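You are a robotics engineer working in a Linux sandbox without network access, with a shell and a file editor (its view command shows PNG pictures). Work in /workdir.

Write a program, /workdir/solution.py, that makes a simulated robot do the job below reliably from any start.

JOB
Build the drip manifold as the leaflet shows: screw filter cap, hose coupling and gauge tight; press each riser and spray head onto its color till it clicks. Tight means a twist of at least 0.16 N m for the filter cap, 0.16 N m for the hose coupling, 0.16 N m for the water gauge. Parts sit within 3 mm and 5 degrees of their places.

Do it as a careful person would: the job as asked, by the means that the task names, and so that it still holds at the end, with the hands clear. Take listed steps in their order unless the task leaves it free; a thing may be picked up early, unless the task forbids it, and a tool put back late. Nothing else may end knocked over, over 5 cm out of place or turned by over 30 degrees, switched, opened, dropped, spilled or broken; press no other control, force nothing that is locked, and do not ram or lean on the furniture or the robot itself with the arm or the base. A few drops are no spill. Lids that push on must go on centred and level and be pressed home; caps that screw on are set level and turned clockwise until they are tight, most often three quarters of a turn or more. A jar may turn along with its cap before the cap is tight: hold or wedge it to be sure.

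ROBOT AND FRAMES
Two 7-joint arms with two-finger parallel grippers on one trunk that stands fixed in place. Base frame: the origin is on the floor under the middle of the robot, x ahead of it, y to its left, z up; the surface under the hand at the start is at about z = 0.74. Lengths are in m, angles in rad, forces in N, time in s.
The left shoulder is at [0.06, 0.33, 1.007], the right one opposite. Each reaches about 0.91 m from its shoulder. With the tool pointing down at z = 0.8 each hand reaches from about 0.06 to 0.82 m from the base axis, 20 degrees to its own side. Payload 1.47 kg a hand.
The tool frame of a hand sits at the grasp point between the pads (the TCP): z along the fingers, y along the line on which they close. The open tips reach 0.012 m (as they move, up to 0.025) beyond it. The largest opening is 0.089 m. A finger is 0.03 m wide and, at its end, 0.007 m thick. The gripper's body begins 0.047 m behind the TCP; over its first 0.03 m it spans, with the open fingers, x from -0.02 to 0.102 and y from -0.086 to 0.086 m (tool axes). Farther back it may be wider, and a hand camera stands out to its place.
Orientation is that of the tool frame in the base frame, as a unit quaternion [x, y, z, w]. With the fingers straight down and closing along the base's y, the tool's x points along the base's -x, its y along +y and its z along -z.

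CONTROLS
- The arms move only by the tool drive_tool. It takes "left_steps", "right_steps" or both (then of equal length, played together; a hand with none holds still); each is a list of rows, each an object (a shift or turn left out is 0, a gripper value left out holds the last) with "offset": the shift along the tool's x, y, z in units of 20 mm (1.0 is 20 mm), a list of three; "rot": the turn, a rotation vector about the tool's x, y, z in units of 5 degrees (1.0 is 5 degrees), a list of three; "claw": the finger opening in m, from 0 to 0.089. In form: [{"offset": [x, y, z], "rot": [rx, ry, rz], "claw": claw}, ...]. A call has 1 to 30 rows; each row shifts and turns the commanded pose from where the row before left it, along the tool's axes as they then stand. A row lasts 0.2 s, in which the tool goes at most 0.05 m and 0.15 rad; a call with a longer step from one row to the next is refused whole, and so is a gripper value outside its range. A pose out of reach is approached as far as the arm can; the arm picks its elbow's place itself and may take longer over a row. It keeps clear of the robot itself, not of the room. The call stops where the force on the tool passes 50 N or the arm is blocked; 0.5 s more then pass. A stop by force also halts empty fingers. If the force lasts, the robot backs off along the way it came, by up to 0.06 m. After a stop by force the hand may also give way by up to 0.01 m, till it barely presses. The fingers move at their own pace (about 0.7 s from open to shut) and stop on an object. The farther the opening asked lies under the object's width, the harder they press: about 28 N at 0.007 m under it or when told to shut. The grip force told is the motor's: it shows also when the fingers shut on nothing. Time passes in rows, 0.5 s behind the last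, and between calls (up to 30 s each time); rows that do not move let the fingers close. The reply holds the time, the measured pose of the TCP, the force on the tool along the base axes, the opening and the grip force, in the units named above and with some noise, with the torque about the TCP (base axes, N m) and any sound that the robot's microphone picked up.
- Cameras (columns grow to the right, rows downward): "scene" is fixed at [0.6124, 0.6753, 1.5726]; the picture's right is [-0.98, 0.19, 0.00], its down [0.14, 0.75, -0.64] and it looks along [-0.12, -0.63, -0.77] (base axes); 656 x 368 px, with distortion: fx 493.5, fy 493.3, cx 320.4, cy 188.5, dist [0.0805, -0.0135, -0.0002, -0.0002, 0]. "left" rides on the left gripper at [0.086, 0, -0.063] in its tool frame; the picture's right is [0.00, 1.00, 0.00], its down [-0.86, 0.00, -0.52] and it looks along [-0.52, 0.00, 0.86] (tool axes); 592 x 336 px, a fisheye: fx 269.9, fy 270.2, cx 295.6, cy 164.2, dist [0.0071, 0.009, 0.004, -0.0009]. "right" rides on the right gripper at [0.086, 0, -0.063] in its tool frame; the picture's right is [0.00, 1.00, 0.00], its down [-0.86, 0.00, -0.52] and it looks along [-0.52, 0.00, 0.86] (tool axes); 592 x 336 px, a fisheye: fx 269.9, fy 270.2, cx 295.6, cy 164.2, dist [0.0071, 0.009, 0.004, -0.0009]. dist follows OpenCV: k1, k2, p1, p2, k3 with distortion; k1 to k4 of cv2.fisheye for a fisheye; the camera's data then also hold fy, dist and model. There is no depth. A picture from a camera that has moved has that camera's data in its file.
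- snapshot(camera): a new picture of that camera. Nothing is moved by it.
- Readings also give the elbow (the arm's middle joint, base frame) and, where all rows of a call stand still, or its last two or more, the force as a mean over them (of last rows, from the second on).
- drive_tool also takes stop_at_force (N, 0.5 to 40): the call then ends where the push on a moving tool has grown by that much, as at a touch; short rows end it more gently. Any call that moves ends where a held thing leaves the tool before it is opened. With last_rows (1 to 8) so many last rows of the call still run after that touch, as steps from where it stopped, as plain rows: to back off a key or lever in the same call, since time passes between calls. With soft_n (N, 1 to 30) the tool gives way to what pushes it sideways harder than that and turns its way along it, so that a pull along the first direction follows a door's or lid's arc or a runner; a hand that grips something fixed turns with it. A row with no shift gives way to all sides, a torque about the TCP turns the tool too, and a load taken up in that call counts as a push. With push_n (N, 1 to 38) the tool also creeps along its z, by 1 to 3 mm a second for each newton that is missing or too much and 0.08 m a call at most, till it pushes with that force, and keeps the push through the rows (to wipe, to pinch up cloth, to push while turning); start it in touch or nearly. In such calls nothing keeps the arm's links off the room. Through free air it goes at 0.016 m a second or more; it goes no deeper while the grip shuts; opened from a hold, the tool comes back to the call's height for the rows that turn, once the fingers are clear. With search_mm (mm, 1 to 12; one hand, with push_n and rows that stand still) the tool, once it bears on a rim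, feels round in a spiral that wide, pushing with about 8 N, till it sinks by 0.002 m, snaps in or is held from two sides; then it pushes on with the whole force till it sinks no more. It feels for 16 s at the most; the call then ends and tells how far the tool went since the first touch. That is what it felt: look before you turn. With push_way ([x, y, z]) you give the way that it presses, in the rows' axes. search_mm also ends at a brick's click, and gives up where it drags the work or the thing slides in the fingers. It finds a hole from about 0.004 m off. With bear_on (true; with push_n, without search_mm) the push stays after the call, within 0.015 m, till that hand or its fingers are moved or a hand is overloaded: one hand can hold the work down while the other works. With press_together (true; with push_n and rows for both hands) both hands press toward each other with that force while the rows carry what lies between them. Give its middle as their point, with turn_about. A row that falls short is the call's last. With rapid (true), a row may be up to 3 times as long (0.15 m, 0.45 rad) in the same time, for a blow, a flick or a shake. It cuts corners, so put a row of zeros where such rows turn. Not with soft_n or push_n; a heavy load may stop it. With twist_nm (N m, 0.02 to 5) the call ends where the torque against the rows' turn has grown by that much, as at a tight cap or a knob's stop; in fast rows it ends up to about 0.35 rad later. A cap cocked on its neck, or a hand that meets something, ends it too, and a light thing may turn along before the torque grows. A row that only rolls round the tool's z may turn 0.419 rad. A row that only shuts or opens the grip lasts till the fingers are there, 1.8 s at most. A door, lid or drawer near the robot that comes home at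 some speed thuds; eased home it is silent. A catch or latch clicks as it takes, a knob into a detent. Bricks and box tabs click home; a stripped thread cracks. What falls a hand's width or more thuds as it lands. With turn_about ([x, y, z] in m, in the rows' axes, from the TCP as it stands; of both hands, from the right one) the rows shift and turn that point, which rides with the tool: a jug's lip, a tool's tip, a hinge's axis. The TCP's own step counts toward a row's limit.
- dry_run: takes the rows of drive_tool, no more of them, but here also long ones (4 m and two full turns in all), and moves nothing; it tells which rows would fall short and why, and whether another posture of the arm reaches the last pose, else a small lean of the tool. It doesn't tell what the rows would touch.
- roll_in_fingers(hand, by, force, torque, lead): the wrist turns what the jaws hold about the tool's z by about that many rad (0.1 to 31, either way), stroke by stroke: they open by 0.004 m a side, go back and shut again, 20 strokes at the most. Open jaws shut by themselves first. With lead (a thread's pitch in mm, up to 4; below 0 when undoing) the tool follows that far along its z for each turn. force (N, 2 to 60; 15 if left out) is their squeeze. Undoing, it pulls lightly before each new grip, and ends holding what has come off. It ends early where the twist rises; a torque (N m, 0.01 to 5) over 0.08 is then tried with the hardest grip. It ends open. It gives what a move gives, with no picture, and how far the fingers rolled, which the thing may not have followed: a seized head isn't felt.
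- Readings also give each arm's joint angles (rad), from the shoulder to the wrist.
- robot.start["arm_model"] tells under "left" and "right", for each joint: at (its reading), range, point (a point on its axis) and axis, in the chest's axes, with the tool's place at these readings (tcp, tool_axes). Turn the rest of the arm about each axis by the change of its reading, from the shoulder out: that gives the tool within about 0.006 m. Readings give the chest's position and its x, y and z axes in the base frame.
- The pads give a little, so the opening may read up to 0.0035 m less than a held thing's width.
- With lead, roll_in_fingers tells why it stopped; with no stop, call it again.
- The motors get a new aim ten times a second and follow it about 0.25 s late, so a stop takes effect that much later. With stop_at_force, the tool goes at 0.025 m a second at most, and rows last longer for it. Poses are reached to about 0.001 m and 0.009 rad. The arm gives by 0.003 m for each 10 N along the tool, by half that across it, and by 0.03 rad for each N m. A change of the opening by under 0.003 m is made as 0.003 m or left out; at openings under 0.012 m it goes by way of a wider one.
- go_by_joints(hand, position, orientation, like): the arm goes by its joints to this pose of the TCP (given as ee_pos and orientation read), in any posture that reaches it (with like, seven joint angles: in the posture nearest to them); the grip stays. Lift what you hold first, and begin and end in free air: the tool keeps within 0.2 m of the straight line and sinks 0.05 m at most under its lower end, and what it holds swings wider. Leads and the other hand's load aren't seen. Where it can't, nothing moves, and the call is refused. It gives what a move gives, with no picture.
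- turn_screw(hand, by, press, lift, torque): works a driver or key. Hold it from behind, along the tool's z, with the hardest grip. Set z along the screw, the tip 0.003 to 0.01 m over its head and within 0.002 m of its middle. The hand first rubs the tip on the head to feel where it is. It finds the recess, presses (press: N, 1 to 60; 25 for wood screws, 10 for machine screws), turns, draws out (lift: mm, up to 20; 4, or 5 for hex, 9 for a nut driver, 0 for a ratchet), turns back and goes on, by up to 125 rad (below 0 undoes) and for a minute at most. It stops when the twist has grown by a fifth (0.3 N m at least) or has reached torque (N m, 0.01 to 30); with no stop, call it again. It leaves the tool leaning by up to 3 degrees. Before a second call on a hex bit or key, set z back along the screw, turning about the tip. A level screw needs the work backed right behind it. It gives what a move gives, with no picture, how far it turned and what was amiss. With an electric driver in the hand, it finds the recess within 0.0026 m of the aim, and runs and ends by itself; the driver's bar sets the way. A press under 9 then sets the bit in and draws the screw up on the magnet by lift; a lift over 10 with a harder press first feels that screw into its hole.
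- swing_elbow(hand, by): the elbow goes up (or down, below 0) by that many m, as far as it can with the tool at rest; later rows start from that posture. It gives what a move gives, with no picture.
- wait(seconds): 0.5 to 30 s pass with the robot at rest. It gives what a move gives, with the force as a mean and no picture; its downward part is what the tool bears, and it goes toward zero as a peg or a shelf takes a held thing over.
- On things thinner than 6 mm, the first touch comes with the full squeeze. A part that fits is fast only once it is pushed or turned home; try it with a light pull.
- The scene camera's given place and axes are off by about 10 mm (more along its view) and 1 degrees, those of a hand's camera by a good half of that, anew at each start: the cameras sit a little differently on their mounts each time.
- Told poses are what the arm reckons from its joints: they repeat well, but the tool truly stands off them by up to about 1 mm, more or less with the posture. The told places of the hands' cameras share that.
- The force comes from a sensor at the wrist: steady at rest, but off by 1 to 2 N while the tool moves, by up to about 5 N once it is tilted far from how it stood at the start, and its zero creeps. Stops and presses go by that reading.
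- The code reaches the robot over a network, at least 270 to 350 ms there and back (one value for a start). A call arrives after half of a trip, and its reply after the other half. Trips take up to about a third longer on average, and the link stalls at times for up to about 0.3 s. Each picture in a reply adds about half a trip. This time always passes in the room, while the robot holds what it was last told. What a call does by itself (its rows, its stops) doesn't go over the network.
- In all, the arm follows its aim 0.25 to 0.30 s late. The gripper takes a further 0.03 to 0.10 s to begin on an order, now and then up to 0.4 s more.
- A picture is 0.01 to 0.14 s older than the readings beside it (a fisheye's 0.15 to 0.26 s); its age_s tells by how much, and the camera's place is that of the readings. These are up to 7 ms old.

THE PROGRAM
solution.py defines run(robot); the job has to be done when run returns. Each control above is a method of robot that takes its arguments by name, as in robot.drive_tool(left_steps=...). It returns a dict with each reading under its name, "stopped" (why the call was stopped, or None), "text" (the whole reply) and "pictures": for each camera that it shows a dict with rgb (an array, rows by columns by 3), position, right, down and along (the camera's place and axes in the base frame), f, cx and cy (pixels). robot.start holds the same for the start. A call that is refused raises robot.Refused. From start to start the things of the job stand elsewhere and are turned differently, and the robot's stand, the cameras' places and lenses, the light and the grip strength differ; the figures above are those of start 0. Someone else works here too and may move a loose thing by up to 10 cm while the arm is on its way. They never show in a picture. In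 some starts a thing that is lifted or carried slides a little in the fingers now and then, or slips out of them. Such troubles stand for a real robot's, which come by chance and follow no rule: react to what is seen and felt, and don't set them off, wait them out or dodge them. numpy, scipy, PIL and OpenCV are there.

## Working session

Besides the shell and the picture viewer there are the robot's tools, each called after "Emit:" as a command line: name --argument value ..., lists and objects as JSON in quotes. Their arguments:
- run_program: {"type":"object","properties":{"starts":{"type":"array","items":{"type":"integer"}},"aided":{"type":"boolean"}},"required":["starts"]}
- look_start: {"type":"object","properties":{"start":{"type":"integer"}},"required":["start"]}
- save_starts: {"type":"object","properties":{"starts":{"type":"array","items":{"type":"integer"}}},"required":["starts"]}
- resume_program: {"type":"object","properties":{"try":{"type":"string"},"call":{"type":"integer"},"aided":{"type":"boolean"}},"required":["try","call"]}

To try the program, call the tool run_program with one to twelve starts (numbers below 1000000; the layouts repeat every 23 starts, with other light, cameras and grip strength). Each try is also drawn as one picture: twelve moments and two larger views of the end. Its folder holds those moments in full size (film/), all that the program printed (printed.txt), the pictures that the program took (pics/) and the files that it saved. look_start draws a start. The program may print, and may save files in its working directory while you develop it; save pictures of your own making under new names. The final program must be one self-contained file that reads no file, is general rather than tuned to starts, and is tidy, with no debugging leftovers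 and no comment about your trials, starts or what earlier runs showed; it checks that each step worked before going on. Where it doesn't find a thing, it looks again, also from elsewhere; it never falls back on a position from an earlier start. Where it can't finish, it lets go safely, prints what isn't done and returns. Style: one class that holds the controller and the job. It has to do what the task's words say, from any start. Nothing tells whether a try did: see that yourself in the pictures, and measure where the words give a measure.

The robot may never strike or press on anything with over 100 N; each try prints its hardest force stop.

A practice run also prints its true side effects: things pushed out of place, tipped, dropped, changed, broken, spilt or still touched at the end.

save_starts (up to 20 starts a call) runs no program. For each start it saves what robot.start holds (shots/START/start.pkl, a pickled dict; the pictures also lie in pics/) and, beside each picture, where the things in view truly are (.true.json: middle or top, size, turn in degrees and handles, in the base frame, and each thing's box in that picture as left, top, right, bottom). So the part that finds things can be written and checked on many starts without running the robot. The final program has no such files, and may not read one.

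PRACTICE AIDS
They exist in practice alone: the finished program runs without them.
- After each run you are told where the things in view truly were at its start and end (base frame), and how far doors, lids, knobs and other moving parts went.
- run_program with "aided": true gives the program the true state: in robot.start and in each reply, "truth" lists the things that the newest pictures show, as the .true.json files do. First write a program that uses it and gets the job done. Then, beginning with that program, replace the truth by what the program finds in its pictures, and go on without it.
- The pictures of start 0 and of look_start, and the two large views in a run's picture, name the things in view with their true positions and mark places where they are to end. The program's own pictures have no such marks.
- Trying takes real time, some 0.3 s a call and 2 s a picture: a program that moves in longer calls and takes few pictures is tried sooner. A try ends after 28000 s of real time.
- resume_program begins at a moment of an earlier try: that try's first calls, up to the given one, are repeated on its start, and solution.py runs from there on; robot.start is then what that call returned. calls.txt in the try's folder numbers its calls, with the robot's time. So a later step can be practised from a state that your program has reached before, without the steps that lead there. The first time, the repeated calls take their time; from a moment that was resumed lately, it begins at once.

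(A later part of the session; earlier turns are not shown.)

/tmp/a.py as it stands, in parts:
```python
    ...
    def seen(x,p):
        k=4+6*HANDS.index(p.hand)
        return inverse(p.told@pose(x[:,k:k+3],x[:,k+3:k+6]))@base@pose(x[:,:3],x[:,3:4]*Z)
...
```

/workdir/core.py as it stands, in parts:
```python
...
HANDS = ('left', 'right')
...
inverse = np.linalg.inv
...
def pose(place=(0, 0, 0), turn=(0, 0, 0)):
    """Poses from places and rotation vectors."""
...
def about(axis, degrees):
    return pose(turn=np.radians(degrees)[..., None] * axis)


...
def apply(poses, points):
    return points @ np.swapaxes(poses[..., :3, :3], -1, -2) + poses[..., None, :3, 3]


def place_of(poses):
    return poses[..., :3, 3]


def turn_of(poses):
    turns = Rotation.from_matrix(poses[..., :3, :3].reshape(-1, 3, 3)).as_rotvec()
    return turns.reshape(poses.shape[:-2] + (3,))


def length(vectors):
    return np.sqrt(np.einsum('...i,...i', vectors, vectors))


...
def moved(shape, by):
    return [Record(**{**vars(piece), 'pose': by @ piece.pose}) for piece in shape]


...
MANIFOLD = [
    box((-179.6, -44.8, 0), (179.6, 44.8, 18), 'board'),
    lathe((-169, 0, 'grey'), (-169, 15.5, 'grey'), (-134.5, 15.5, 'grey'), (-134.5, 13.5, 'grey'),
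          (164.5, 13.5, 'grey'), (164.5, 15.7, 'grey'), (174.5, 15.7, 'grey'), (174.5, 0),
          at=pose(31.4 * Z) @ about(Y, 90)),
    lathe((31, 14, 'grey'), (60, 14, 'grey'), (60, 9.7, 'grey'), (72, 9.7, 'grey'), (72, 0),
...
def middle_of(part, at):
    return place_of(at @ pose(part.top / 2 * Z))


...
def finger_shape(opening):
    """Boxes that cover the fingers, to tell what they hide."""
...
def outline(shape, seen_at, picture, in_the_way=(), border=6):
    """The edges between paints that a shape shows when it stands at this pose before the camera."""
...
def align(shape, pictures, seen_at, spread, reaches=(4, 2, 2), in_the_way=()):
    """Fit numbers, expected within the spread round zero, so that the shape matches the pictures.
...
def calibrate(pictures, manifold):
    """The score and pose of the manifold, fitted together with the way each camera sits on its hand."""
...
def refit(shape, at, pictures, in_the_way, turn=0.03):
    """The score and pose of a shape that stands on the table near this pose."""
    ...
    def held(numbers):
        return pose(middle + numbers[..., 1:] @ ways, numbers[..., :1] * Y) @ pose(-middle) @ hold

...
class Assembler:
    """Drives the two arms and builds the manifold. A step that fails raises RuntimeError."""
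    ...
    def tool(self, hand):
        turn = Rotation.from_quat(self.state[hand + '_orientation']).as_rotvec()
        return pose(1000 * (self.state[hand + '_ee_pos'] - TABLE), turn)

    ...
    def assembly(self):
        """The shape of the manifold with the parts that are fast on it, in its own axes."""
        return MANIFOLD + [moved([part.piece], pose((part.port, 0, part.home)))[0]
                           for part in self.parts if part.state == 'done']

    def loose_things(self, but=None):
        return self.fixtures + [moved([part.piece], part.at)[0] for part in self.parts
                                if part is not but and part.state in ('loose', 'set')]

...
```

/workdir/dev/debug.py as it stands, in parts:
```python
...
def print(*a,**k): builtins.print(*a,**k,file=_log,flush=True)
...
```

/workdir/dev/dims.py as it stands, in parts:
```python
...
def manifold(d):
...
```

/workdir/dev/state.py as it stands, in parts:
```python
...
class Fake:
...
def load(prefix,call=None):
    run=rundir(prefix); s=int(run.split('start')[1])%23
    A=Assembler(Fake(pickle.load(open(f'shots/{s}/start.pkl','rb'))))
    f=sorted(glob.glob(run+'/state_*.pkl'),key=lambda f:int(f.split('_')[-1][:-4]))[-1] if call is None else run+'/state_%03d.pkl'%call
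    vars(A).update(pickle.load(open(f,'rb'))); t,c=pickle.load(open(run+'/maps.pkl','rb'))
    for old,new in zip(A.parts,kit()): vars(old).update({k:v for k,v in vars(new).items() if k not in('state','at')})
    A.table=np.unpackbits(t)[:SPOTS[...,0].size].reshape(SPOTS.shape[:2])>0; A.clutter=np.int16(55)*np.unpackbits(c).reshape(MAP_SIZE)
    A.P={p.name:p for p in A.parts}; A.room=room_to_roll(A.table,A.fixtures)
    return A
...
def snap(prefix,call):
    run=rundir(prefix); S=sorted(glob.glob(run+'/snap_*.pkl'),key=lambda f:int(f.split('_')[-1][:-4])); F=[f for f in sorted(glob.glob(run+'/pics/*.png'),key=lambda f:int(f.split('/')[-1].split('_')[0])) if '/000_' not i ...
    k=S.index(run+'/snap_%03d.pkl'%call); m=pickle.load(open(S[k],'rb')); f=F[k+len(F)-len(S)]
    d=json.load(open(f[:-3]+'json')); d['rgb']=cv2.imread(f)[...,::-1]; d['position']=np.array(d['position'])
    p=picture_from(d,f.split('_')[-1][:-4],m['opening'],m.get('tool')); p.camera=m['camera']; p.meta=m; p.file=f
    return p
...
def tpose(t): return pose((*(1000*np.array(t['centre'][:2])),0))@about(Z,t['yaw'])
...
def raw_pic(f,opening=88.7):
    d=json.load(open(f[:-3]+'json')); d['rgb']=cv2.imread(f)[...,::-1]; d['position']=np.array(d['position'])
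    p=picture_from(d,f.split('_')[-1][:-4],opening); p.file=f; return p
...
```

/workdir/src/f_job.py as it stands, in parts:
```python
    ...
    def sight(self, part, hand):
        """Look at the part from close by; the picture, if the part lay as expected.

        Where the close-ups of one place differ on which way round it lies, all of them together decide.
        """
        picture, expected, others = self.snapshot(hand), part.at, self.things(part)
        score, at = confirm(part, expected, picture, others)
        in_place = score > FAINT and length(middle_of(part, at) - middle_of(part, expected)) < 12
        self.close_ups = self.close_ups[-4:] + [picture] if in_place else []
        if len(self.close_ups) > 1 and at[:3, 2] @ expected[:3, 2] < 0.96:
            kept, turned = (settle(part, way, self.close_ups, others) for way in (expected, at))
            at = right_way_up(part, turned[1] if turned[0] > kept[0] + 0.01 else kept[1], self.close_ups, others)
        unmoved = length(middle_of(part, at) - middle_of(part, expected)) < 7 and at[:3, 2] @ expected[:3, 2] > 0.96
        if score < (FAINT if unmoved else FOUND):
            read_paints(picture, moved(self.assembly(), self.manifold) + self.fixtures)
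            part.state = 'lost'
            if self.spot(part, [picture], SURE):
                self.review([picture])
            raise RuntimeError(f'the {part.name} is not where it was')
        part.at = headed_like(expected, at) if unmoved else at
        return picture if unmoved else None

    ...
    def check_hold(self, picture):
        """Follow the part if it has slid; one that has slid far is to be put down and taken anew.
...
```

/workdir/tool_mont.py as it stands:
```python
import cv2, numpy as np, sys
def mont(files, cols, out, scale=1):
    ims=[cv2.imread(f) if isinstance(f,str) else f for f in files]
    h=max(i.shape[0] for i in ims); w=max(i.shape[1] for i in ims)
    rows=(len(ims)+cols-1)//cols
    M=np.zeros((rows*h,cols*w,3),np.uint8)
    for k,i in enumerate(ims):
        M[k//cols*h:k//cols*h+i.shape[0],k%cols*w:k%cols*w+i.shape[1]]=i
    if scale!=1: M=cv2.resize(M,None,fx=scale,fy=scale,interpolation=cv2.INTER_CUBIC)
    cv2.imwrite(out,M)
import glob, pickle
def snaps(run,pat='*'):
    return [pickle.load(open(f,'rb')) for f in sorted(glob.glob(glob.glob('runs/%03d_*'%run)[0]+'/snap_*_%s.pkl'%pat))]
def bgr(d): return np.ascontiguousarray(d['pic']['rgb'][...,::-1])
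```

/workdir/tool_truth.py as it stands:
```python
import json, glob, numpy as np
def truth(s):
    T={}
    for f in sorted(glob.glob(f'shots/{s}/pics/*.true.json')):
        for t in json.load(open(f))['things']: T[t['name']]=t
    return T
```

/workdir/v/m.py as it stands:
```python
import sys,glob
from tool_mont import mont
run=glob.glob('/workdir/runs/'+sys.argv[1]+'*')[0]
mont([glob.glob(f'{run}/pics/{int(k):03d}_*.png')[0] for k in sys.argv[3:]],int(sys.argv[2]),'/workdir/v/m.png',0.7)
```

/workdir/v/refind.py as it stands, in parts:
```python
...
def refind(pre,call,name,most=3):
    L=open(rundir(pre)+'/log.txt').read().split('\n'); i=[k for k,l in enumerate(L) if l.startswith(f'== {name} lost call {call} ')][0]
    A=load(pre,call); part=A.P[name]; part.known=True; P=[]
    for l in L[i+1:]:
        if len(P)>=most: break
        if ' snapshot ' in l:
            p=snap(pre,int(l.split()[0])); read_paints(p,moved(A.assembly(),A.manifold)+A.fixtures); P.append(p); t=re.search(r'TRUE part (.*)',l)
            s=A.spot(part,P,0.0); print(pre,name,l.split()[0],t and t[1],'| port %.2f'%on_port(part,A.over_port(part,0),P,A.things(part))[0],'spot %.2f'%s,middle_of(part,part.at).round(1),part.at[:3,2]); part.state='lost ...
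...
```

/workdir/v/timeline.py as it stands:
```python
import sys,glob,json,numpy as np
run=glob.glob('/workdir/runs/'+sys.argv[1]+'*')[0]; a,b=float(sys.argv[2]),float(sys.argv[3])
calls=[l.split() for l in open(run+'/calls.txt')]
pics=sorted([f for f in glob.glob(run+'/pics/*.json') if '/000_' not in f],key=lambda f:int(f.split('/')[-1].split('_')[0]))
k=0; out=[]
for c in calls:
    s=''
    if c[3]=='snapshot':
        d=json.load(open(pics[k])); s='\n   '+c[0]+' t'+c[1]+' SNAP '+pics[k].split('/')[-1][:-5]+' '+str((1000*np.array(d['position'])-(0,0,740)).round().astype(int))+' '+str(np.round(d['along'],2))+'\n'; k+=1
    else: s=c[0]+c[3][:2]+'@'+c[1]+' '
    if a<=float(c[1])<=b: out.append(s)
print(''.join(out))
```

```bash
cd /workdir; cat > v/t13.py <<'EOF'
exec(open('dev/state.py').read())
rows=[]
for f in sorted(glob.glob('v/L/*.pkl')):
    name=f[4:-4]; R=pickle.load(open(f,'rb'))
    if 'all' not in R: continue
    s=int(name.split('start')[1])%23; t=truth(s)['drip manifold']; M=R['all'][0]
    e=np.r_[place_of(M)[:2]-1000*np.array(t['centre'][:2]),(np.degrees(turn_of(M))[2]-t['yaw']+180)%360-180]
    rows.append(np.r_[e,np.concatenate([np.r_[place_of(m),np.degrees(turn_of(m))] for m in R['all_mounts'].values()])])
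    if abs(e[2])>.7 or length(e[:2])>1.8: print(name,s,t['yaw'],rows[-1].round(1))
rows=np.array(rows); print(len(rows),rows.mean(0).round(2),'\n',rows.std(0).round(2))
print(np.corrcoef(rows[:,[2,8,14]].T))
EOF
./py v/t13.py
```

```text
057_start234 4 -89.0 [-0.7  1.6 -0.2  6.9  4.4 13.9 -0.5  0.3  0.5  5.7  0.7 -3.6 -0.   0.4  0.4]
057_start238 8 -88.0 [-0.2  1.1 -1.   9.1 -0.8  0.8 -0.5 -0.5  1.3 -3.2 -0.9  4.5  0.5 -0.7  0.4]
058_start247 17 -92.0 [ 0.8  0.7 -0.8 -0.9  1.   4.  -0.5 -0.3  0.5  1.7 -3.7  0.8  0.2  0.3  0.6]
063_start277 1 -90.0 [ 1.1  0.6 -1.2 -2.2 -1.9 10.2 -1.1 -0.8  1.   3.4  2.5  6.1  0.7 -0.4  0.8]
67 [ 0.03  0.16 -0.03  0.72  0.33 -0.31 -0.05 -0.01  0.07  0.15  0.14  0.84 -0.05 -0.01  0.04] 
 [0.55 0.68 0.36 3.99 3.52 7.3  0.36 0.34 0.41 3.78 2.91 6.57 0.38 0.39 0.38]
[[ 1.   -0.5  -0.29]
 [-0.5   1.    0.14]
 [-0.29  0.14  1.  ]]
```

```bash
cd /workdir && cat > v/t14.py <<'EOF'
exec(open('dev/state.py').read())
for name in ('067_start285','063_start277','057_start238'):
    s=int(name.split('start')[1])%23; t=truth(s)['drip manifold']
    F=[f for f in sorted(glob.glob('runs/'+name+'/pics/*.png'),key=lambda f:int(f.split('/')[-1].split('_')[0])) if 'scene' not in f]
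    P=[raw_pic(f) for f in F[2:16]]
    for p in P: p.camera=p.told
    print(name,t['centre'],t['yaw'])
    for dy in (-1.5,0,1.5):
        t0=time.time(); sc,M,m=calibrate(P,tpose(t)@about(Z,dy))
        print(dy,'%.3f'%sc,place_of(M),'%.2f'%np.degrees(turn_of(M))[2],*[np.r_[place_of(x),np.degrees(turn_of(x))] for x in m.values()],'%.1fs'%(time.time()-t0))
    for p in P:
        p.camera=p.told@m[p.hand]; e=outline(MANIFOLD,inverse(p.camera)@M,p); s2,M2=refit(MANIFOLD,M,[p],()); d=inverse(M)@M2
        print('   ',p.file[-13:],len(e.points),'%.2f'%s2,place_of(d)[:2],'%.2f'%np.degrees(turn_of(d))[2],'cam',place_of(inverse(M)@p.camera).round(),'tool z %.0f'%np.degrees(np.arccos(-p.tool[2,2])))
EOF
./py v/t14.py
```

```text
067_start285 [0.702, -0.006, 0.78] -92.0
-1.5 0.669 [701.79  -7.07  -0.17] -90.51 [ 0.92  2.37  2.31  0.09  0.76 -1.53] [ 3.86  0.07 12.39 -0.93  1.37 -1.31] 0.6s
0 0.671 [701.79  -7.07  -0.17] -90.51 [ 0.92  2.38  2.32  0.09  0.76 -1.53] [ 3.89  0.06 12.4  -0.93  1.37 -1.31] 0.6s
1.5 0.671 [701.79  -7.06  -0.17] -90.51 [ 0.93  2.38  2.32  0.09  0.76 -1.53] [ 3.9   0.02 12.36 -0.94  1.36 -1.31] 0.7s
    /006_left.png 559 0.65 [-0.1  -0.59] 0.20 cam [  22. -115.  219.] tool z 10
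    /010_left.png 0 0.00 [-0.  0.] -0.00 cam [-216.  -23.  280.] tool z 10
    /014_left.png 351 0.73 [-0.53 -0.11] 0.00 cam [ 22.  -3. 250.] tool z 20
    /017_left.png 278 0.73 [-2.19  0.45] 0.09 cam [ -53. -132.  344.] tool z 20
    /021_left.png 42 0.84 [-0.25  4.67] -0.33 cam [-270.   17.  315.] tool z 10
    /024_left.png 534 0.76 [ 0.15 -0.07] -0.04 cam [ -7.  29. 260.] tool z 20
    /028_left.png 417 0.64 [-0.74 -0.37] -0.06 cam [-124.   -2.  220.] tool z 10
    035_right.png 528 0.67 [0.49 0.25] -0.00 cam [ 56. -89. 229.] tool z 0
    038_right.png 4 0.00 [-0.  0.] -0.00 cam [263. -22. 292.] tool z 0
    042_right.png 432 0.75 [0.31 0.24] -0.09 cam [ 50.  -2. 239.] tool z 20
    045_right.png 416 0.72 [-0.76  0.03] 0.23 cam [  68. -133.  333.] tool z 20
    049_right.png 4 0.00 [-0.  0.] -0.00 cam [294.  -5. 306.] tool z 10
    052_right.png 552 0.74 [0.16 0.31] -0.10 cam [ 84.  27. 250.] tool z 20
    056_right.png 518 0.68 [0.21 0.22] -0.08 cam [167.  13. 228.] tool z 0
063_start277 [0.682, -0.085, 0.78] -90.0
-1.5 0.664 [683.11 -84.36   0.02] -91.20 [-2.17 -1.85 10.24 -1.08 -0.82  0.97] [ 3.41  2.52  6.08  0.67 -0.39  0.81] 0.6s
0 0.663 [683.11 -84.35   0.02] -91.20 [-2.18 -1.85 10.23 -1.08 -0.82  0.97] [ 3.41  2.49  6.08  0.66 -0.39  0.81] 0.6s
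1.5 0.664 [683.1  -84.36   0.02] -91.19 [-2.17 -1.88 10.23 -1.09 -0.82  0.96] [ 3.44  2.5   6.08  0.66 -0.39  0.81] 0.6s
    /006_left.png 560 0.65 [0.01 0.09] 0.15 cam [  14. -116.  211.] tool z 10
    /010_left.png 4 0.00 [ 0. -0.] 0.00 cam [-246.  -22.  290.] tool z 0
    /013_left.png 333 0.71 [0.07 0.34] -0.08 cam [ 14.  -6. 241.] tool z 20
    /017_left.png 260 0.72 [ 2.72 -0.08] -0.14 cam [ -55. -138.  334.] tool z 20
    /021_left.png 31 0.80 [-0.23 -5.17] 0.40 cam [-303.  -22.  315.] tool z 20
    /024_left.png 517 0.75 [-0.04  0.19] -0.08 cam [-22.  27. 251.] tool z 20
    /028_left.png 409 0.64 [-0.17  0.68] -0.16 cam [-134.  -13.  211.] tool z 10
    036_right.png 537 0.69 [-0.28 -0.45] 0.11 cam [ 47. -91. 233.] tool z 0
    039_right.png 4 0.00 [ 0. -0.] 0.00 cam [249. -15. 297.] tool z 0
    043_right.png 432 0.78 [-0.14 -0.26] 0.11 cam [ 41.  -5. 247.] tool z 20
    046_right.png 407 0.73 [ 1.51 -0.59] 0.07 cam [  99. -135.  343.] tool z 30
    050_right.png 99 0.69 [-0.64  4.02] 0.44 cam [308. -18. 322.] tool z 20
    053_right.png 557 0.78 [-0.11 -0.33] 0.13 cam [ 73.  23. 255.] tool z 20
    057_right.png 513 0.70 [ 0.02 -0.28] 0.10 cam [156.  14. 235.] tool z 0
057_start238 [0.621, 0.066, 0.78] -88.0
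-1.5 0.643 [620.76  67.1    0.02] -88.98 [ 9.07 -0.79  0.84 -0.53 -0.47  1.28] [-3.25 -0.84  4.5   0.49 -0.71  0.36] 0.7s
0 0.642 [620.75  67.09   0.02] -88.97 [ 9.07 -0.8   0.82 -0.53 -0.47  1.28] [-3.22 -0.91  4.46  0.47 -0.72  0.35] 0.7s
1.5 0.644 [620.76  67.1    0.02] -88.98 [ 9.14 -0.79  0.84 -0.52 -0.49  1.29] [-3.24 -0.86  4.5   0.49 -0.72  0.37] 0.7s
    /006_left.png 537 0.71 [0.18 0.59] -0.11 cam [ -7. -95. 237.] tool z 0
    /010_left.png 24 0.77 [-0.24 -1.53] 0.21 cam [-277.   -7.  316.] tool z 10
    /013_left.png 346 0.75 [-0.08  0.5 ] -0.14 cam [ 13. -12. 249.] tool z 20
    /017_left.png 298 0.69 [1.5  0.18] -0.24 cam [ -55. -143.  345.] tool z 20
    /020_left.png 40 0.79 [-0.31 -3.03] -0.04 cam [-295.  -27.  325.] tool z 20
    /024_left.png 523 0.75 [0.51 0.34] -0.06 cam [-11.  33. 260.] tool z 20
    /027_left.png 440 0.65 [1.27 0.94] -0.28 cam [-108.   33.  238.] tool z 0
    035_right.png 538 0.69 [-0.64 -0.81] 0.19 cam [ 46. -90. 234.] tool z 0
    038_right.png 16 0.00 [-0.  0.] 0.00 cam [269.  12. 313.] tool z 10
    042_right.png 428 0.76 [-0.27 -0.53] 0.22 cam [ 35.  -3. 247.] tool z 20
    045_right.png 430 0.74 [ 0.57 -0.66] 0.25 cam [  60. -132.  342.] tool z 20
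    049_right.png 165 0.66 [-0.63  0.89] 0.40 cam [300. -11. 322.] tool z 20
    052_right.png 538 0.75 [-0.76 -0.84] 0.17 cam [ 66.  34. 258.] tool z 20
    056_right.png 518 0.70 [-0.09 -0.35] 0.06 cam [157.  24. 234.] tool z 0
```

```bash
cd /workdir && cat > v/aimx.py <<'EOF'
# extract the set-on snapshots of the aided runs -> v/aim.pkl
import re
exec(open('dev/state.py').read())
cases=[]
for run in sorted(glob.glob('runs/0[3-6]*')):
    if not os.path.exists(run+'/log.txt') or run[5:8]<'033': continue
    L=open(run+'/log.txt').read().split('\n')
    S=sorted(glob.glob(run+'/snap_*.pkl'),key=lambda f:int(f.split('_')[-1][:-4])); F=[f for f in sorted(glob.glob(run+'/pics/*.png'),key=lambda f:int(f.split('/')[-1].split('_')[0])) if '/000_' not in f and 'scene' not in f]
    if len(S)!=len(F) or not any('calibrate' in l for l in L): continue
    states=sorted(int(f.split('_')[-1][:-4]) for f in glob.glob(run+'/state_*.pkl'))
    if not states: continue
    n=0
    for i,l in enumerate(L):
        m=re.match(r'(\d+) snapshot (\w+) TRUE man \[(.*?)\] (\S+) TRUE part \[(.*?)\] (\S+) (\d+)',l)
        if m and L[i+1].strip().startswith('hold') and 'SLID' not in L[i+1] and int(m[7])<4:
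            call=int(m[1]); f=run+'/snap_%03d.pkl'%call
            if f not in S: continue
            first=not any(' snapshot ' in x for x in L[i-5:i])
            cases.append(dict(run=run,call=call,snap=f,pic=F[S.index(f)],man=np.array(m[3].split(),float),yaw=float(m[4]),part=np.array(m[5].split(),float),first=first,state=max(s for s in states if s<=call),survey=[F[k] for k,g in enumerate(S) if int(g.split('_')[-1][:-4])<=states[0]])); n+=1
    print(run[5:],n,end='; ')
pickle.dump(cases,open('v/aim.pkl','wb')); print(len(cases))
EOF
./py v/aimx.py
```

```text
033_start26 32; 033_start28 24; 033_start30 23; 033_start40 24; 033_start42 22; 033_start43 22; 033_start44 23; 033_start45 8; 033_start48 31; 033_start49 25; 033_start60 24; 039_start12 24; 039_start26 23; 039_start30 23; 039_start45 6; 039_start48 24; 039_start54 24; 039_start55 22; 039_start56 26; 039_start57 24; 039_start61 23; 039_start62 24; 039_start63 24; 041_start64 14; 041_start65 8; 041_start66 9; 041_start67 18; 041_start68 19; 041_start70 9; 041_start73 22; 041_start75 23; 041_start76 10; 041_start77 8; 042_start64 10; 042_start65 10; 042_start66 17; 042_start68 6; 042_start70 14; 042_start73 8; 042_start76 14; 042_start77 13; 048_start207 18; 050_start11 18; 050_start202 10; 050_start203 24; 050_start207 10; 051_start11 24; 051_start202 24; 051_start205 31; 051_start207 24; 055_start213 15; 055_start216 24; 055_start218 15; 055_start221 24; 056_start213 15; 056_start218 25; 059_start242 66; 059_start250 112; 059_start251 36; 060_start242 17; 060_start250 15; 060_start251 32; 061_start242 32; 061_start250 32; 064_start1 0; 064_start14 0; 064_start17 0; 064_start2 0; 064_start5 0; 064_start8 0; 066_start0 25; 066_start1 18; 066_start13 16; 066_start15 8; 066_start16 15; 066_start2 18; 066_start5 8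; 066_start9 13; 1521
```

```bash
cd /workdir && cat > v/aimb.py <<'EOF'
import sys
exec(open('dev/state.py').read())
cases=pickle.load(open('v/aim.pkl','rb')); K=int(sys.argv[1]); rng=np.random.default_rng(0)
A=Assembler(Fake(pickle.load(open('shots/0/start.pkl','rb'))))
def loose(shape,at,p,others,focus,tilt,zs=0.03):
    eye=place_of(p.camera)
    def placed(n):
        return pose(eye,n[...,4:5]*X+n[...,5:]*Y)@pose(-eye)@at@pose(n[...,:3],n[...,3:4]*Z)
    n,s=align(shape,[p],lambda n,q:inverse(q.camera)@placed(n),(4,4,zs,0.03,tilt,tilt),(8,4,2,2),others)
    return s,place_of(placed(n)@pose(focus))
out=[]; seen={}
for c in cases:
    m=pickle.load(open(c['snap'],'rb')); name,hold=m['held']
    key=(c['run'],name,c['first']); seen[key]=seen.get(key,0)+1
    if seen[key]>1 or c['run'][5:8] in('059','060','061','056') : continue
    c['name']=name; out.append(c)
res=[]
for c in out[K::2]:
    m=pickle.load(open(c['snap'],'rb')); name,hold=m['held']
    p=raw_pic(c['pic'],m['opening']); p.tool=m['tool']; p.camera=m['camera']; p.fingers=moved(finger_shape(m['opening']),p.tool)
    for q in A.parts: q.state,q.at=m['parts'][q.name]
    part=[q for q in A.parts if q.name==name][0]; A.fixtures=pickle.load(open(c['run']+'/state_%03d.pkl'%c['state'],'rb'))['fixtures']
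    A.held=Record(part=part,hand=p.hand,hold=hold,direct=True); A.manifold=m['manifold']; A.check_hold(p)
    focus=np.array([part.port,0,part.rim]); tp=place_of(pose((*c['man'],0))@about(Z,c['yaw'])@pose(focus))
    perr=middle_of(part,p.tool@A.held.hold)-c['part']
    r=dict(c,perr=perr,slant=np.degrees(np.arccos(-p.tool[2,2])),along=p.camera[:3,2],prior=place_of(A.manifold@pose(focus))-tp)
    cam=p.camera.copy(); others=A.loose_things()+moved([part.piece],p.tool@A.held.hold)
    for bad in (0,1):
        # the calibration's weak direction: a turn about the tool's z through a point far down it
        if bad: p.camera=p.tool@pose((0,0,100))@about(Z,rng.choice((-1.3,1.3)))@about(Y,rng.normal(0,.3))@about(X,rng.normal(0,.3))@pose((0,0,-100))@inverse(p.tool)@cam
        back=cam@inverse(p.camera)
        for tag,args in dict(old=(1e-5,),t3=(0.005,),t6=(0.012,),t6z=(0.012,1.0),t20z=(0.035,3.0)).items():
            s,port=loose(A.assembly(),A.manifold,p,others,focus,*args)
            r[tag,bad]=(s,apply(back,port[None])[0]-tp)
    res.append(r)
pickle.dump(res,open(f'v/aimr{K}.pkl','wb'))
EOF
cat > v/aimr.py <<'EOF'
import pickle,numpy as np
R=sum((pickle.load(open(f'v/aimr{k}.pkl','rb')) for k in (0,1)),[])
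kind=lambda n:n.split()[-1]
tags=[k for k in R[0] if isinstance(k,tuple)]
for kd in ('screen','cap','coupling','gauge','riser','head'):
    for first in (True,False):
        S=[r for r in R if kind(r['name'])==kd and r['first']==first]
        print('%-9s'%kd,int(first),'%3d'%len(S),'part %.2f'%np.sqrt(np.mean([r['perr'][:2]@r['perr'][:2] for r in S])),end=' | ')
        for t in tags:
            e=np.array([np.linalg.norm((r[t][1]-r['perr'])[:2]) for r in S]); print('%s%d %.2f/%.1f'%(*t,np.sqrt((e**2).mean()),np.percentile(e,95)),end=' ')
        print()
EOF
time (./py v/aimb.py 0 & ./py v/aimb.py 1; wait); ./py v/aimr.py
```

```text
Traceback (most recent call last):
  File "/workdir/v/aimb.py", line 20, in <module>
    p=raw_pic(c['pic'],m['opening']); p.tool=m['tool']; p.camera=m['camera']; p.fingers=moved(finger_shape(m['opening']),p.tool)
                                             ~^^^^^^^^
KeyError: 'tool'
Traceback (most recent call last):
  File "/workdir/v/aimb.py", line 20, in <module>
    p=raw_pic(c['pic'],m['opening']); p.tool=m['tool']; p.camera=m['camera']; p.fingers=moved(finger_shape(m['opening']),p.tool)
                                             ~^^^^^^^^
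KeyError: 'tool'

real	0m2.133s
user	0m1.730s
sys	0m0.212s
Traceback (most recent call last):
  File "/workdir/v/aimr.py", line 2, in <module>
    R=sum((pickle.load(open(f'v/aimr{k}.pkl','rb')) for k in (0,1)),[])
  File "/workdir/v/aimr.py", line 2, in <genexpr>
    R=sum((pickle.load(open(f'v/aimr{k}.pkl','rb')) for k in (0,1)),[])
                       ~~~~^^^^^^^^^^^^^^^^^^^^^^^
FileNotFoundError: [Errno 2] No such file or directory: 'v/aimr0.pkl'
```

```bash
cd /workdir && sed -i "s/p.tool=m\['tool'\]/p.tool=m.get('tool',p.tool)/" v/aimb.py; time (./py v/aimb.py 0 & ./py v/aimb.py 1; wait); ./py v/aimr.py
```

```text
screen    1   0 part nan | 
real	3m31.014s
user	6m28.323s
sys	0m11.123s
numpy/_core/fromnumeric.py:3860: RuntimeWarning: Mean of empty slice.
  return _methods._mean(a, axis=axis, dtype=dtype,
numpy/_core/_methods.py:144: RuntimeWarning: invalid value encountered in scalar divide
  ret = ret.dtype.type(ret / rcount)
/workdir/v/aimr.py:10: RuntimeWarning: Mean of empty slice.
  e=np.array([np.linalg.norm((r[t][1]-r['perr'])[:2]) for r in S]); print('%s%d %.2f/%.1f'%(*t,np.sqrt((e**2).mean()),np.percentile(e,95)),end=' ')
Traceback (most recent call last):
  File "/workdir/v/aimr.py", line 10, in <module>
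    e=np.array([np.linalg.norm((r[t][1]-r['perr'])[:2]) for r in S]); print('%s%d %.2f/%.1f'%(*t,np.sqrt((e**2).mean()),np.percentile(e,95)),end=' ')
                                                                                                                        ~~~~~~~~~~~~~^^^^^^
IndexError: index -1 is out of bounds for axis 0 with size 0
```

```bash
cd /workdir && python3 - <<'EOF'
s=open('v/aimr.py').read()
s=s.replace("        print('%-9s'","        if not S: continue\n        print('%-9s'")
open('v/aimr.py','w').write(s)
EOF
./py v/aimr.py
```

```text
screen    0  43 part 0.91 | old0 1.08/1.8 t30 0.98/1.6 t60 0.98/1.6 t6z0 0.96/1.6 t20z0 0.96/1.7 old1 1.60/2.4 t31 1.08/1.8 t61 1.01/1.7 t6z1 0.98/1.7 t20z1 0.97/1.6 
cap       1   1 part 1.04 | old0 0.95/1.0 t30 0.73/0.7 t60 0.63/0.6 t6z0 0.70/0.7 t20z0 0.74/0.7 old1 1.08/1.1 t31 0.76/0.8 t61 0.64/0.6 t6z1 0.73/0.7 t20z1 0.72/0.7 
cap       0  48 part 0.92 | old0 0.89/1.6 t30 0.87/1.4 t60 0.89/1.5 t6z0 0.93/1.5 t20z0 0.97/1.6 old1 1.25/2.0 t31 1.05/1.7 t61 1.05/1.8 t6z1 1.00/1.9 t20z1 1.05/1.9 
coupling  1   3 part 0.92 | old0 1.93/2.1 t30 1.90/2.1 t60 1.90/2.2 t6z0 1.82/1.9 t20z0 1.78/1.9 old1 3.27/4.9 t31 2.52/3.5 t61 2.45/3.4 t6z1 2.01/2.5 t20z1 1.83/2.1 
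coupling  0  48 part 1.26 | old0 1.43/2.4 t30 1.22/2.0 t60 1.22/2.1 t6z0 1.17/2.1 t20z0 1.19/2.1 old1 3.68/7.5 t31 1.25/2.0 t61 1.28/2.1 t6z1 1.15/2.1 t20z1 1.15/2.1 
gauge     0  50 part 1.15 | old0 0.86/1.6 t30 0.89/1.7 t60 0.90/1.7 t6z0 0.92/1.7 t20z0 0.92/1.8 old1 1.15/1.8 t31 1.01/1.9 t61 0.93/1.6 t6z1 0.93/1.7 t20z1 0.93/1.7 
riser     1  13 part 1.86 | old0 2.25/4.0 t30 1.88/3.6 t60 1.75/3.1 t6z0 1.81/3.1 t20z0 1.86/3.2 old1 4.22/7.2 t31 2.15/4.0 t61 1.81/3.5 t6z1 1.84/3.7 t20z1 1.86/3.3 
riser     0 202 part 1.28 | old0 1.67/2.9 t30 1.55/2.1 t60 1.59/2.0 t6z0 1.57/2.0 t20z0 1.62/2.3 old1 2.82/6.1 t31 1.55/2.8 t61 1.34/2.2 t6z1 1.36/2.1 t20z1 1.29/2.2 
head      1   2 part 1.19 | old0 1.21/1.6 t30 1.21/1.5 t60 1.28/1.6 t6z0 1.34/1.5 t20z0 1.46/1.5 old1 1.26/1.4 t31 0.86/1.0 t61 0.97/1.3 t6z1 1.04/1.3 t20z1 1.32/1.5 
head      0 147 part 1.01 | old0 1.22/2.3 t30 1.10/2.2 t60 1.10/2.1 t6z0 1.08/2.2 t20z0 1.10/2.2 old1 2.44/5.4 t31 1.22/2.2 t61 1.16/2.2 t6z1 1.09/2.3 t20z1 1.10/2.2 
```

```bash
cd /workdir && cat > v/calb.py <<'EOF'
import sys
exec(open('dev/state.py').read())
def cal(pictures,manifold,shift,prior):
    def placed(n): return manifold@pose(n[...,:3],n[...,3:4]*Z)
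    def mount(n,hand):
        own=n[...,4+6*HANDS.index(hand):]; return pose(own[...,:3],own[...,3:6])
    idx={id(p):k for k,p in enumerate(pictures)}
    def seen(n,p):
        k=16+3*idx[id(p)]; return inverse(pose(n[...,k:k+3])@p.camera@mount(n,p.hand))@placed(n)
    n,s=align(MANIFOLD,pictures,seen,[8,8,0.1,0.04]+2*[3,3,4*prior[0],*3*[0.008*prior[1]]]+[shift]*3*len(pictures),(9,5,3,2,2))
    return s,placed(n),{h:mount(n,h) for h in HANDS}
names=[f[4:-4] for f in sorted(glob.glob('v/L/*.pkl')) if 'all' in pickle.load(open(f,'rb'))]+[os.path.basename(f) for f in sorted(glob.glob('runs/067*'))]
K=int(sys.argv[1]); res={}
for name in names[K::2]:
    s=int(name.split('start')[1])%23; t=truth(s)['drip manifold']
    F=[f for f in sorted(glob.glob('runs/'+name+'/pics/*.png'),key=lambda f:int(f.split('/')[-1].split('_')[0])) if 'scene' not in f]
    P=[raw_pic(f) for f in F[2:16]]
    for p in P: p.camera=p.told
    for tag,a in dict(old=(1e-3,(1,1)),s3=(0.3,(1.5,0.8)),s7=(0.7,(1.5,0.8)),s15=(1.5,(1.5,0.8))).items():
        sc,M,m=cal(P,tpose(t),*a)
        res[name,tag]=np.r_[sc,place_of(M)[:2]-1000*np.array(t['centre'][:2]),(np.degrees(turn_of(M))[2]-t['yaw']+180)%360-180,np.concatenate([np.r_[place_of(x),np.degrees(turn_of(x))] for x in m.values()])]
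pickle.dump(res,open(f'v/calr{K}.pkl','wb'))
EOF
cat > v/calr.py <<'EOF'
import pickle,numpy as np
np.set_printoptions(linewidth=200,suppress=True,precision=2)
R={**pickle.load(open('v/calr0.pkl','rb')),**pickle.load(open('v/calr1.pkl','rb'))}
for tag in dict.fromkeys(k[1] for k in R):
    a=np.array([v for k,v in R.items() if k[1]==tag]); print(tag,len(a),'score %.3f'%a[:,0].mean(),'rms',np.sqrt((a[:,1:]**2).mean(0)),'max yaw %.2f'%np.abs(a[:,3]).max())
for n in ('067_start285','063_start277','057_start238'):
    for tag in dict.fromkeys(k[1] for k in R): print(n,tag,R[n,tag])
EOF
time (./py v/calb.py 0 & ./py v/calb.py 1; wait); ./py v/calr.py
```

```text
old 79 score 0.701 rms [0.54 0.71 0.39 4.09 3.56 7.09 0.37 0.35 0.44 4.32 3.1  6.59 0.44 0.66 0.42] max yaw 1.49
s3 79 score 0.726 rms [0.51 0.66 0.27 4.05 3.49 7.03 0.35 0.3  0.35 4.28 3.04 6.6  0.36 0.61 0.35] max yaw 0.68
s7 79 score 0.724 rms [0.52 0.71 0.26 3.92 3.43 7.   0.36 0.29 0.34 4.06 3.   6.61 0.35 0.52 0.33] max yaw 0.58
s15 79 score 0.721 rms [0.55 0.75 0.26 3.66 3.25 6.82 0.36 0.29 0.33 3.75 2.85 6.55 0.33 0.43 0.31] max yaw 0.57
067_start285 old [ 0.67 -0.21 -1.07  1.49  0.93  2.38  2.31  0.09  0.76 -1.53  3.89  0.03 12.38 -0.94  1.36 -1.3 ]
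067_start285 s3 [ 0.72  0.31 -1.02  0.68  2.25  1.93  2.24 -0.05  0.32 -0.79  4.61  1.98 12.01 -0.41  1.06 -0.6 ]
067_start285 s7 [ 0.66 -0.02 -1.06  0.44  2.41  1.76  2.21 -0.09  0.23 -0.57  3.92  2.33 11.76 -0.33  0.96 -0.36]
067_start285 s15 [ 0.65 -0.53 -0.86  0.17  2.6   1.78  2.17 -0.1   0.12 -0.31  2.7   2.06 11.22 -0.32  0.89 -0.11]
063_start277 old [ 0.66  1.1   0.65 -1.2  -2.17 -1.88 10.23 -1.09 -0.82  0.97  3.44  2.51  6.08  0.67 -0.39  0.81]
063_start277 s3 [ 0.73  0.74  0.68 -0.32 -3.75 -1.12 10.55 -0.91 -0.32  0.15  3.16  0.71  6.24  0.2  -0.22  0.07]
063_start277 s7 [ 0.73  0.7   0.71 -0.31 -3.71 -1.   10.52 -0.88 -0.32  0.12  3.26  0.57  6.29  0.17 -0.25  0.05]
063_start277 s15 [ 0.73  0.66  0.69 -0.36 -3.5  -1.   10.36 -0.89 -0.35  0.18  3.16  0.52  6.31  0.16 -0.28  0.11]
057_start238 old [ 0.64 -0.25  1.11 -0.97  9.1  -0.79  0.84 -0.53 -0.48  1.28 -3.25 -0.88  4.48  0.48 -0.72  0.36]
057_start238 s3 [ 0.73 -0.26  0.93 -0.62  7.35 -0.13  0.38 -0.33 -0.06  0.9  -3.35 -1.72  4.72  0.26 -0.63  0.19]
057_start238 s7 [ 0.73 -0.24  0.94 -0.58  7.17  0.05  0.37 -0.29 -0.02  0.87 -3.27 -1.78  4.75  0.25 -0.64  0.15]
057_start238 s15 [ 0.73 -0.17  0.97 -0.57  6.88 -0.    0.37 -0.3   0.01  0.86 -3.17 -1.7   4.71  0.25 -0.63  0.15]
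real	5m31.081s
user	10m43.905s
sys	0m3.263s
```

```bash
cd /workdir && cat > v/t15.py <<'EOF'
import pickle,numpy as np
np.set_printoptions(linewidth=200,suppress=True,precision=2)
R={**pickle.load(open('v/calr0.pkl','rb')),**pickle.load(open('v/calr1.pkl','rb'))}
for n in sorted({k[0] for k in R},key=lambda n:-abs(R[n,'old'][14]))[:3]:
    for tag in ('old','s7'): print(n,tag,R[n,tag])
EOF
./py v/t15.py; python3 v/timeline.py 067_start289 1040 1260; grep -n "manifold_in\|check_manifold\|refit(" src/*.py
```

```text
067_start286 old [ 0.45 -0.18  0.68  0.58  1.26  3.47 10.44  0.32  0.1  -0.22 17.05 -2.64 -1.12 -2.12 -4.49 -0.97]
067_start286 s7 [ 0.47 -0.43  1.55  0.39  1.47  3.46 10.3   0.22  0.02 -0.07 10.78 -1.16 -2.87 -1.33 -3.12 -0.24]
067_start285 old [ 0.67 -0.21 -1.07  1.49  0.93  2.38  2.31  0.09  0.76 -1.53  3.89  0.03 12.38 -0.94  1.36 -1.3 ]
067_start285 s7 [ 0.66 -0.02 -1.06  0.44  2.41  1.76  2.21 -0.09  0.23 -0.57  3.92  2.33 11.76 -0.33  0.96 -0.36]
058_start252 old [ 0.73  0.29 -0.69 -0.01  6.4   3.24  4.6  -0.5   0.32 -0.21  4.34  2.83 -9.99 -0.29  1.05  0.24]
058_start252 s7 [ 0.76  0.29 -0.59 -0.18  6.45  2.71  4.56 -0.61  0.26 -0.05  4.87  2.75 -9.96 -0.26  0.89  0.33]
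532dr@1041.6 533dr@1043.8 
   534 t1044.2 SNAP 585_left [527 -97  43] [0.82 0.22 0.53]
535dr@1046.1 536dr@1047.8 537dr@1048.4 538dr@1054.5 539dr@1055.7 
   540 t1056.0 SNAP 591_left [688 -98 275] [-0.5   0.14 -0.86]
541dr@1057.8 542dr@1060.5 543dr@1061.8 544dr@1063.2 545dr@1064.4 546dr@1065.7 547dr@1067.0 548dr@1068.3 549dr@1069.9 550dr@1070.6 551dr@1076.7 552dr@1077.1 553dr@1082.0 554dr@1083.5 
   555 t1083.9 SNAP 607_right [401   4 164] [ 0.44  0.05 -0.9 ]
556dr@1086.9 
   557 t1087.3 SNAP 609_right [399   1 122] [ 0.44  0.05 -0.9 ]
558dr@1089.7 559dr@1091.0 
   560 t1091.4 SNAP 612_right [400   1  98] [ 0.44  0.04 -0.9 ]
561dr@1093.0 562dr@1093.9 563dr@1097.2 564dr@1098.0 565dr@1103.6 
   566 t1104.1 SNAP 618_right [518 -88  99] [ 0.87 -0.24  0.44]
567dr@1106.2 
   568 t1106.6 SNAP 620_right [518 -88  79] [ 0.86 -0.24  0.45]
569dr@1108.1 570dr@1110.2 571dr@1112.3 572dr@1114.4 573dr@1116.5 
   574 t1116.9 SNAP 626_right [521 -87  67] [ 0.85 -0.25  0.46]
575dr@1118.8 576dr@1120.5 577dr@1121.1 578dr@1128.0 579dr@1129.0 580dr@1130.3 
   581 t1130.7 SNAP 633_right [ 666 -170  290] [-0.37  0.36 -0.86]
582dr@1132.5 583dr@1135.1 584dr@1136.4 585dr@1137.6 586dr@1138.9 587dr@1140.2 588dr@1141.5 589dr@1142.8 590dr@1144.2 591dr@1145.9 592dr@1147.0 593dr@1153.5 594dr@1154.8 
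   595 t1155.2 SNAP 648_right [ 792 -287  197] [ 0.39  0.29 -0.87]
596dr@1158.1 
   597 t1158.5 SNAP 650_right [ 792 -286  157] [ 0.39  0.28 -0.88]
598dr@1160.8 599dr@1162.2 
   600 t1162.5 SNAP 653_right [ 792 -287  133] [ 0.38  0.29 -0.88]
601dr@1164.2 602dr@1167.9 603dr@1173.8 604dr@1174.5 605dr@1177.1 606dr@1178.6 607dr@1179.2 608dr@1184.8 
   609 t1185.2 SNAP 662_right [504 -43 307] [-0.32  0.18 -0.93]
610dr@1186.4 611dr@1188.9 612dr@1190.4 
   613 t1190.7 SNAP 666_right [538 114 155] [-0.5  -0.13 -0.86]
614dr@1193.8 
   615 t1194.1 SNAP 668_right [538 114 113] [-0.5  -0.14 -0.85]
616dr@1196.5 617dr@1197.8 
   618 t1198.2 SNAP 671_right [538 114  90] [-0.5  -0.14 -0.86]
619dr@1199.8 620dr@1200.8 621dr@1205.5 622dr@1206.0 623dr@1208.7 
   624 t1209.0 SNAP 678_right [ 691 -149  277] [-0.51 -0.   -0.86]
625dr@1211.2 
   626 t1211.6 SNAP 680_right [ 691 -148  257] [-0.51 -0.   -0.86]
627dr@1213.2 628dr@1215.2 629dr@1217.3 630dr@1219.4 631dr@1221.5 
   632 t1221.9 SNAP 686_right [ 690 -149  248] [-0.51  0.   -0.86]
633dr@1224.0 634dr@1225.6 635dr@1226.2 636dr@1227.5 637dr@1228.7 
   638 t1229.1 SNAP 692_right [ 692 -149  304] [-0.52  0.01 -0.85]
639dr@1229.9 640dr@1233.2 
   641 t1233.6 SNAP 695_right [622 -82 307] [-0.09 -0.35 -0.93]
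642dr@1239.4 643dr@1243.5 
   644 t1243.9 SNAP 698_right [ 721 -151  306] [-0.32  0.18 -0.93]
645dr@1249.4 646dr@1253.5 
   647 t1253.9 SNAP 701_right [678 -52 307] [-0.09 -0.35 -0.93]
648dr@1259.2 
src/d_finding.py:107:def refit(shape, at, pictures, in_the_way, turn=0.03):
src/d_finding.py:124:    shape = moved([GAUGE_BLOCK], best_of(refit([GAUGE_BLOCK], square @ about(Z, yaw), near, in_the_way, 0.2)
src/e_motion.py:410:    def manifold_in(self, picture):
src/e_motion.py:413:        return refit(self.assembly(), self.manifold, [picture], self.loose_things() + held)
src/e_motion.py:415:    def check_manifold(self, picture):
src/e_motion.py:420:        match, at = self.manifold_in(picture)
src/e_motion.py:425:            score, at = best_of(refit(self.assembly(), guess, pictures[-1:], ())
src/f_job.py:232:                if not self.check_manifold(picture):
src/f_job.py:264:        match, manifold = self.manifold_in(self.snapshot(hand))
src/f_job.py:286:        if not self.check_manifold(picture):
```

```bash
cd /workdir && python3 v/timeline.py 067_start286 0 150 | grep SNAP; ./py v/m.py 067_start289 3 662 666 668 671 678 680 686 692 695
```

```text
   5 t8.9 SNAP 006_left [526  82 238] [ 0.5   0.13 -0.85]
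   8 t12.9 SNAP 010_left [618 357 315] [ 0.25  0.25 -0.93]
   11 t16.5 SNAP 013_left [616  73 252] [-0.    0.19 -0.98]
   14 t19.5 SNAP 017_left [486 179 349] [-0.    0.02 -1.  ]
   17 t23.1 SNAP 020_left [596 388 327] [-0.14  0.14 -0.98]
   20 t27.3 SNAP 024_left [651 105 261] [-0.19  0.   -0.98]
   23 t31.5 SNAP 027_left [640 197 238] [-0.13 -0.5  -0.86]
   28 t43.8 SNAP 035_right [530  40 236] [ 0.49 -0.14 -0.86]
   31 t47.2 SNAP 038_right [ 633 -182  317] [ 0.26 -0.25 -0.93]
   34 t50.8 SNAP 042_right [619  49 250] [-0.   -0.2  -0.98]
   37 t53.8 SNAP 045_right [488  25 346] [ 0.01 -0.19 -0.98]
   40 t57.5 SNAP 049_right [ 613 -218  326] [-0.14 -0.13 -0.98]
   43 t61.3 SNAP 052_right [654  17 262] [-0.19 -0.   -0.98]
   46 t65.6 SNAP 056_right [643 -74 238] [-0.14  0.5  -0.85]
   52 t107.8 SNAP 065_left [474  24 190] [-0.1   0.51 -0.86]
   54 t111.1 SNAP 067_left [474  24 149] [-0.11  0.5  -0.86]
   57 t117.4 SNAP 071_left [398 102 133] [ 0.45  0.56 -0.69]
   61 t128.3 SNAP 076_left [419 223 189] [ 0.34 -0.39 -0.86]
   63 t131.5 SNAP 078_left [419 224 148] [ 0.33 -0.4  -0.85]
   66 t135.5 SNAP 082_left [419 224 125] [ 0.34 -0.39 -0.85]
   72 t144.5 SNAP 089_left [665 241 230] [-0.25 -0.46 -0.85]
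   74 t147.0 SNAP 091_left [664 243 210] [-0.25 -0.46 -0.85]
```

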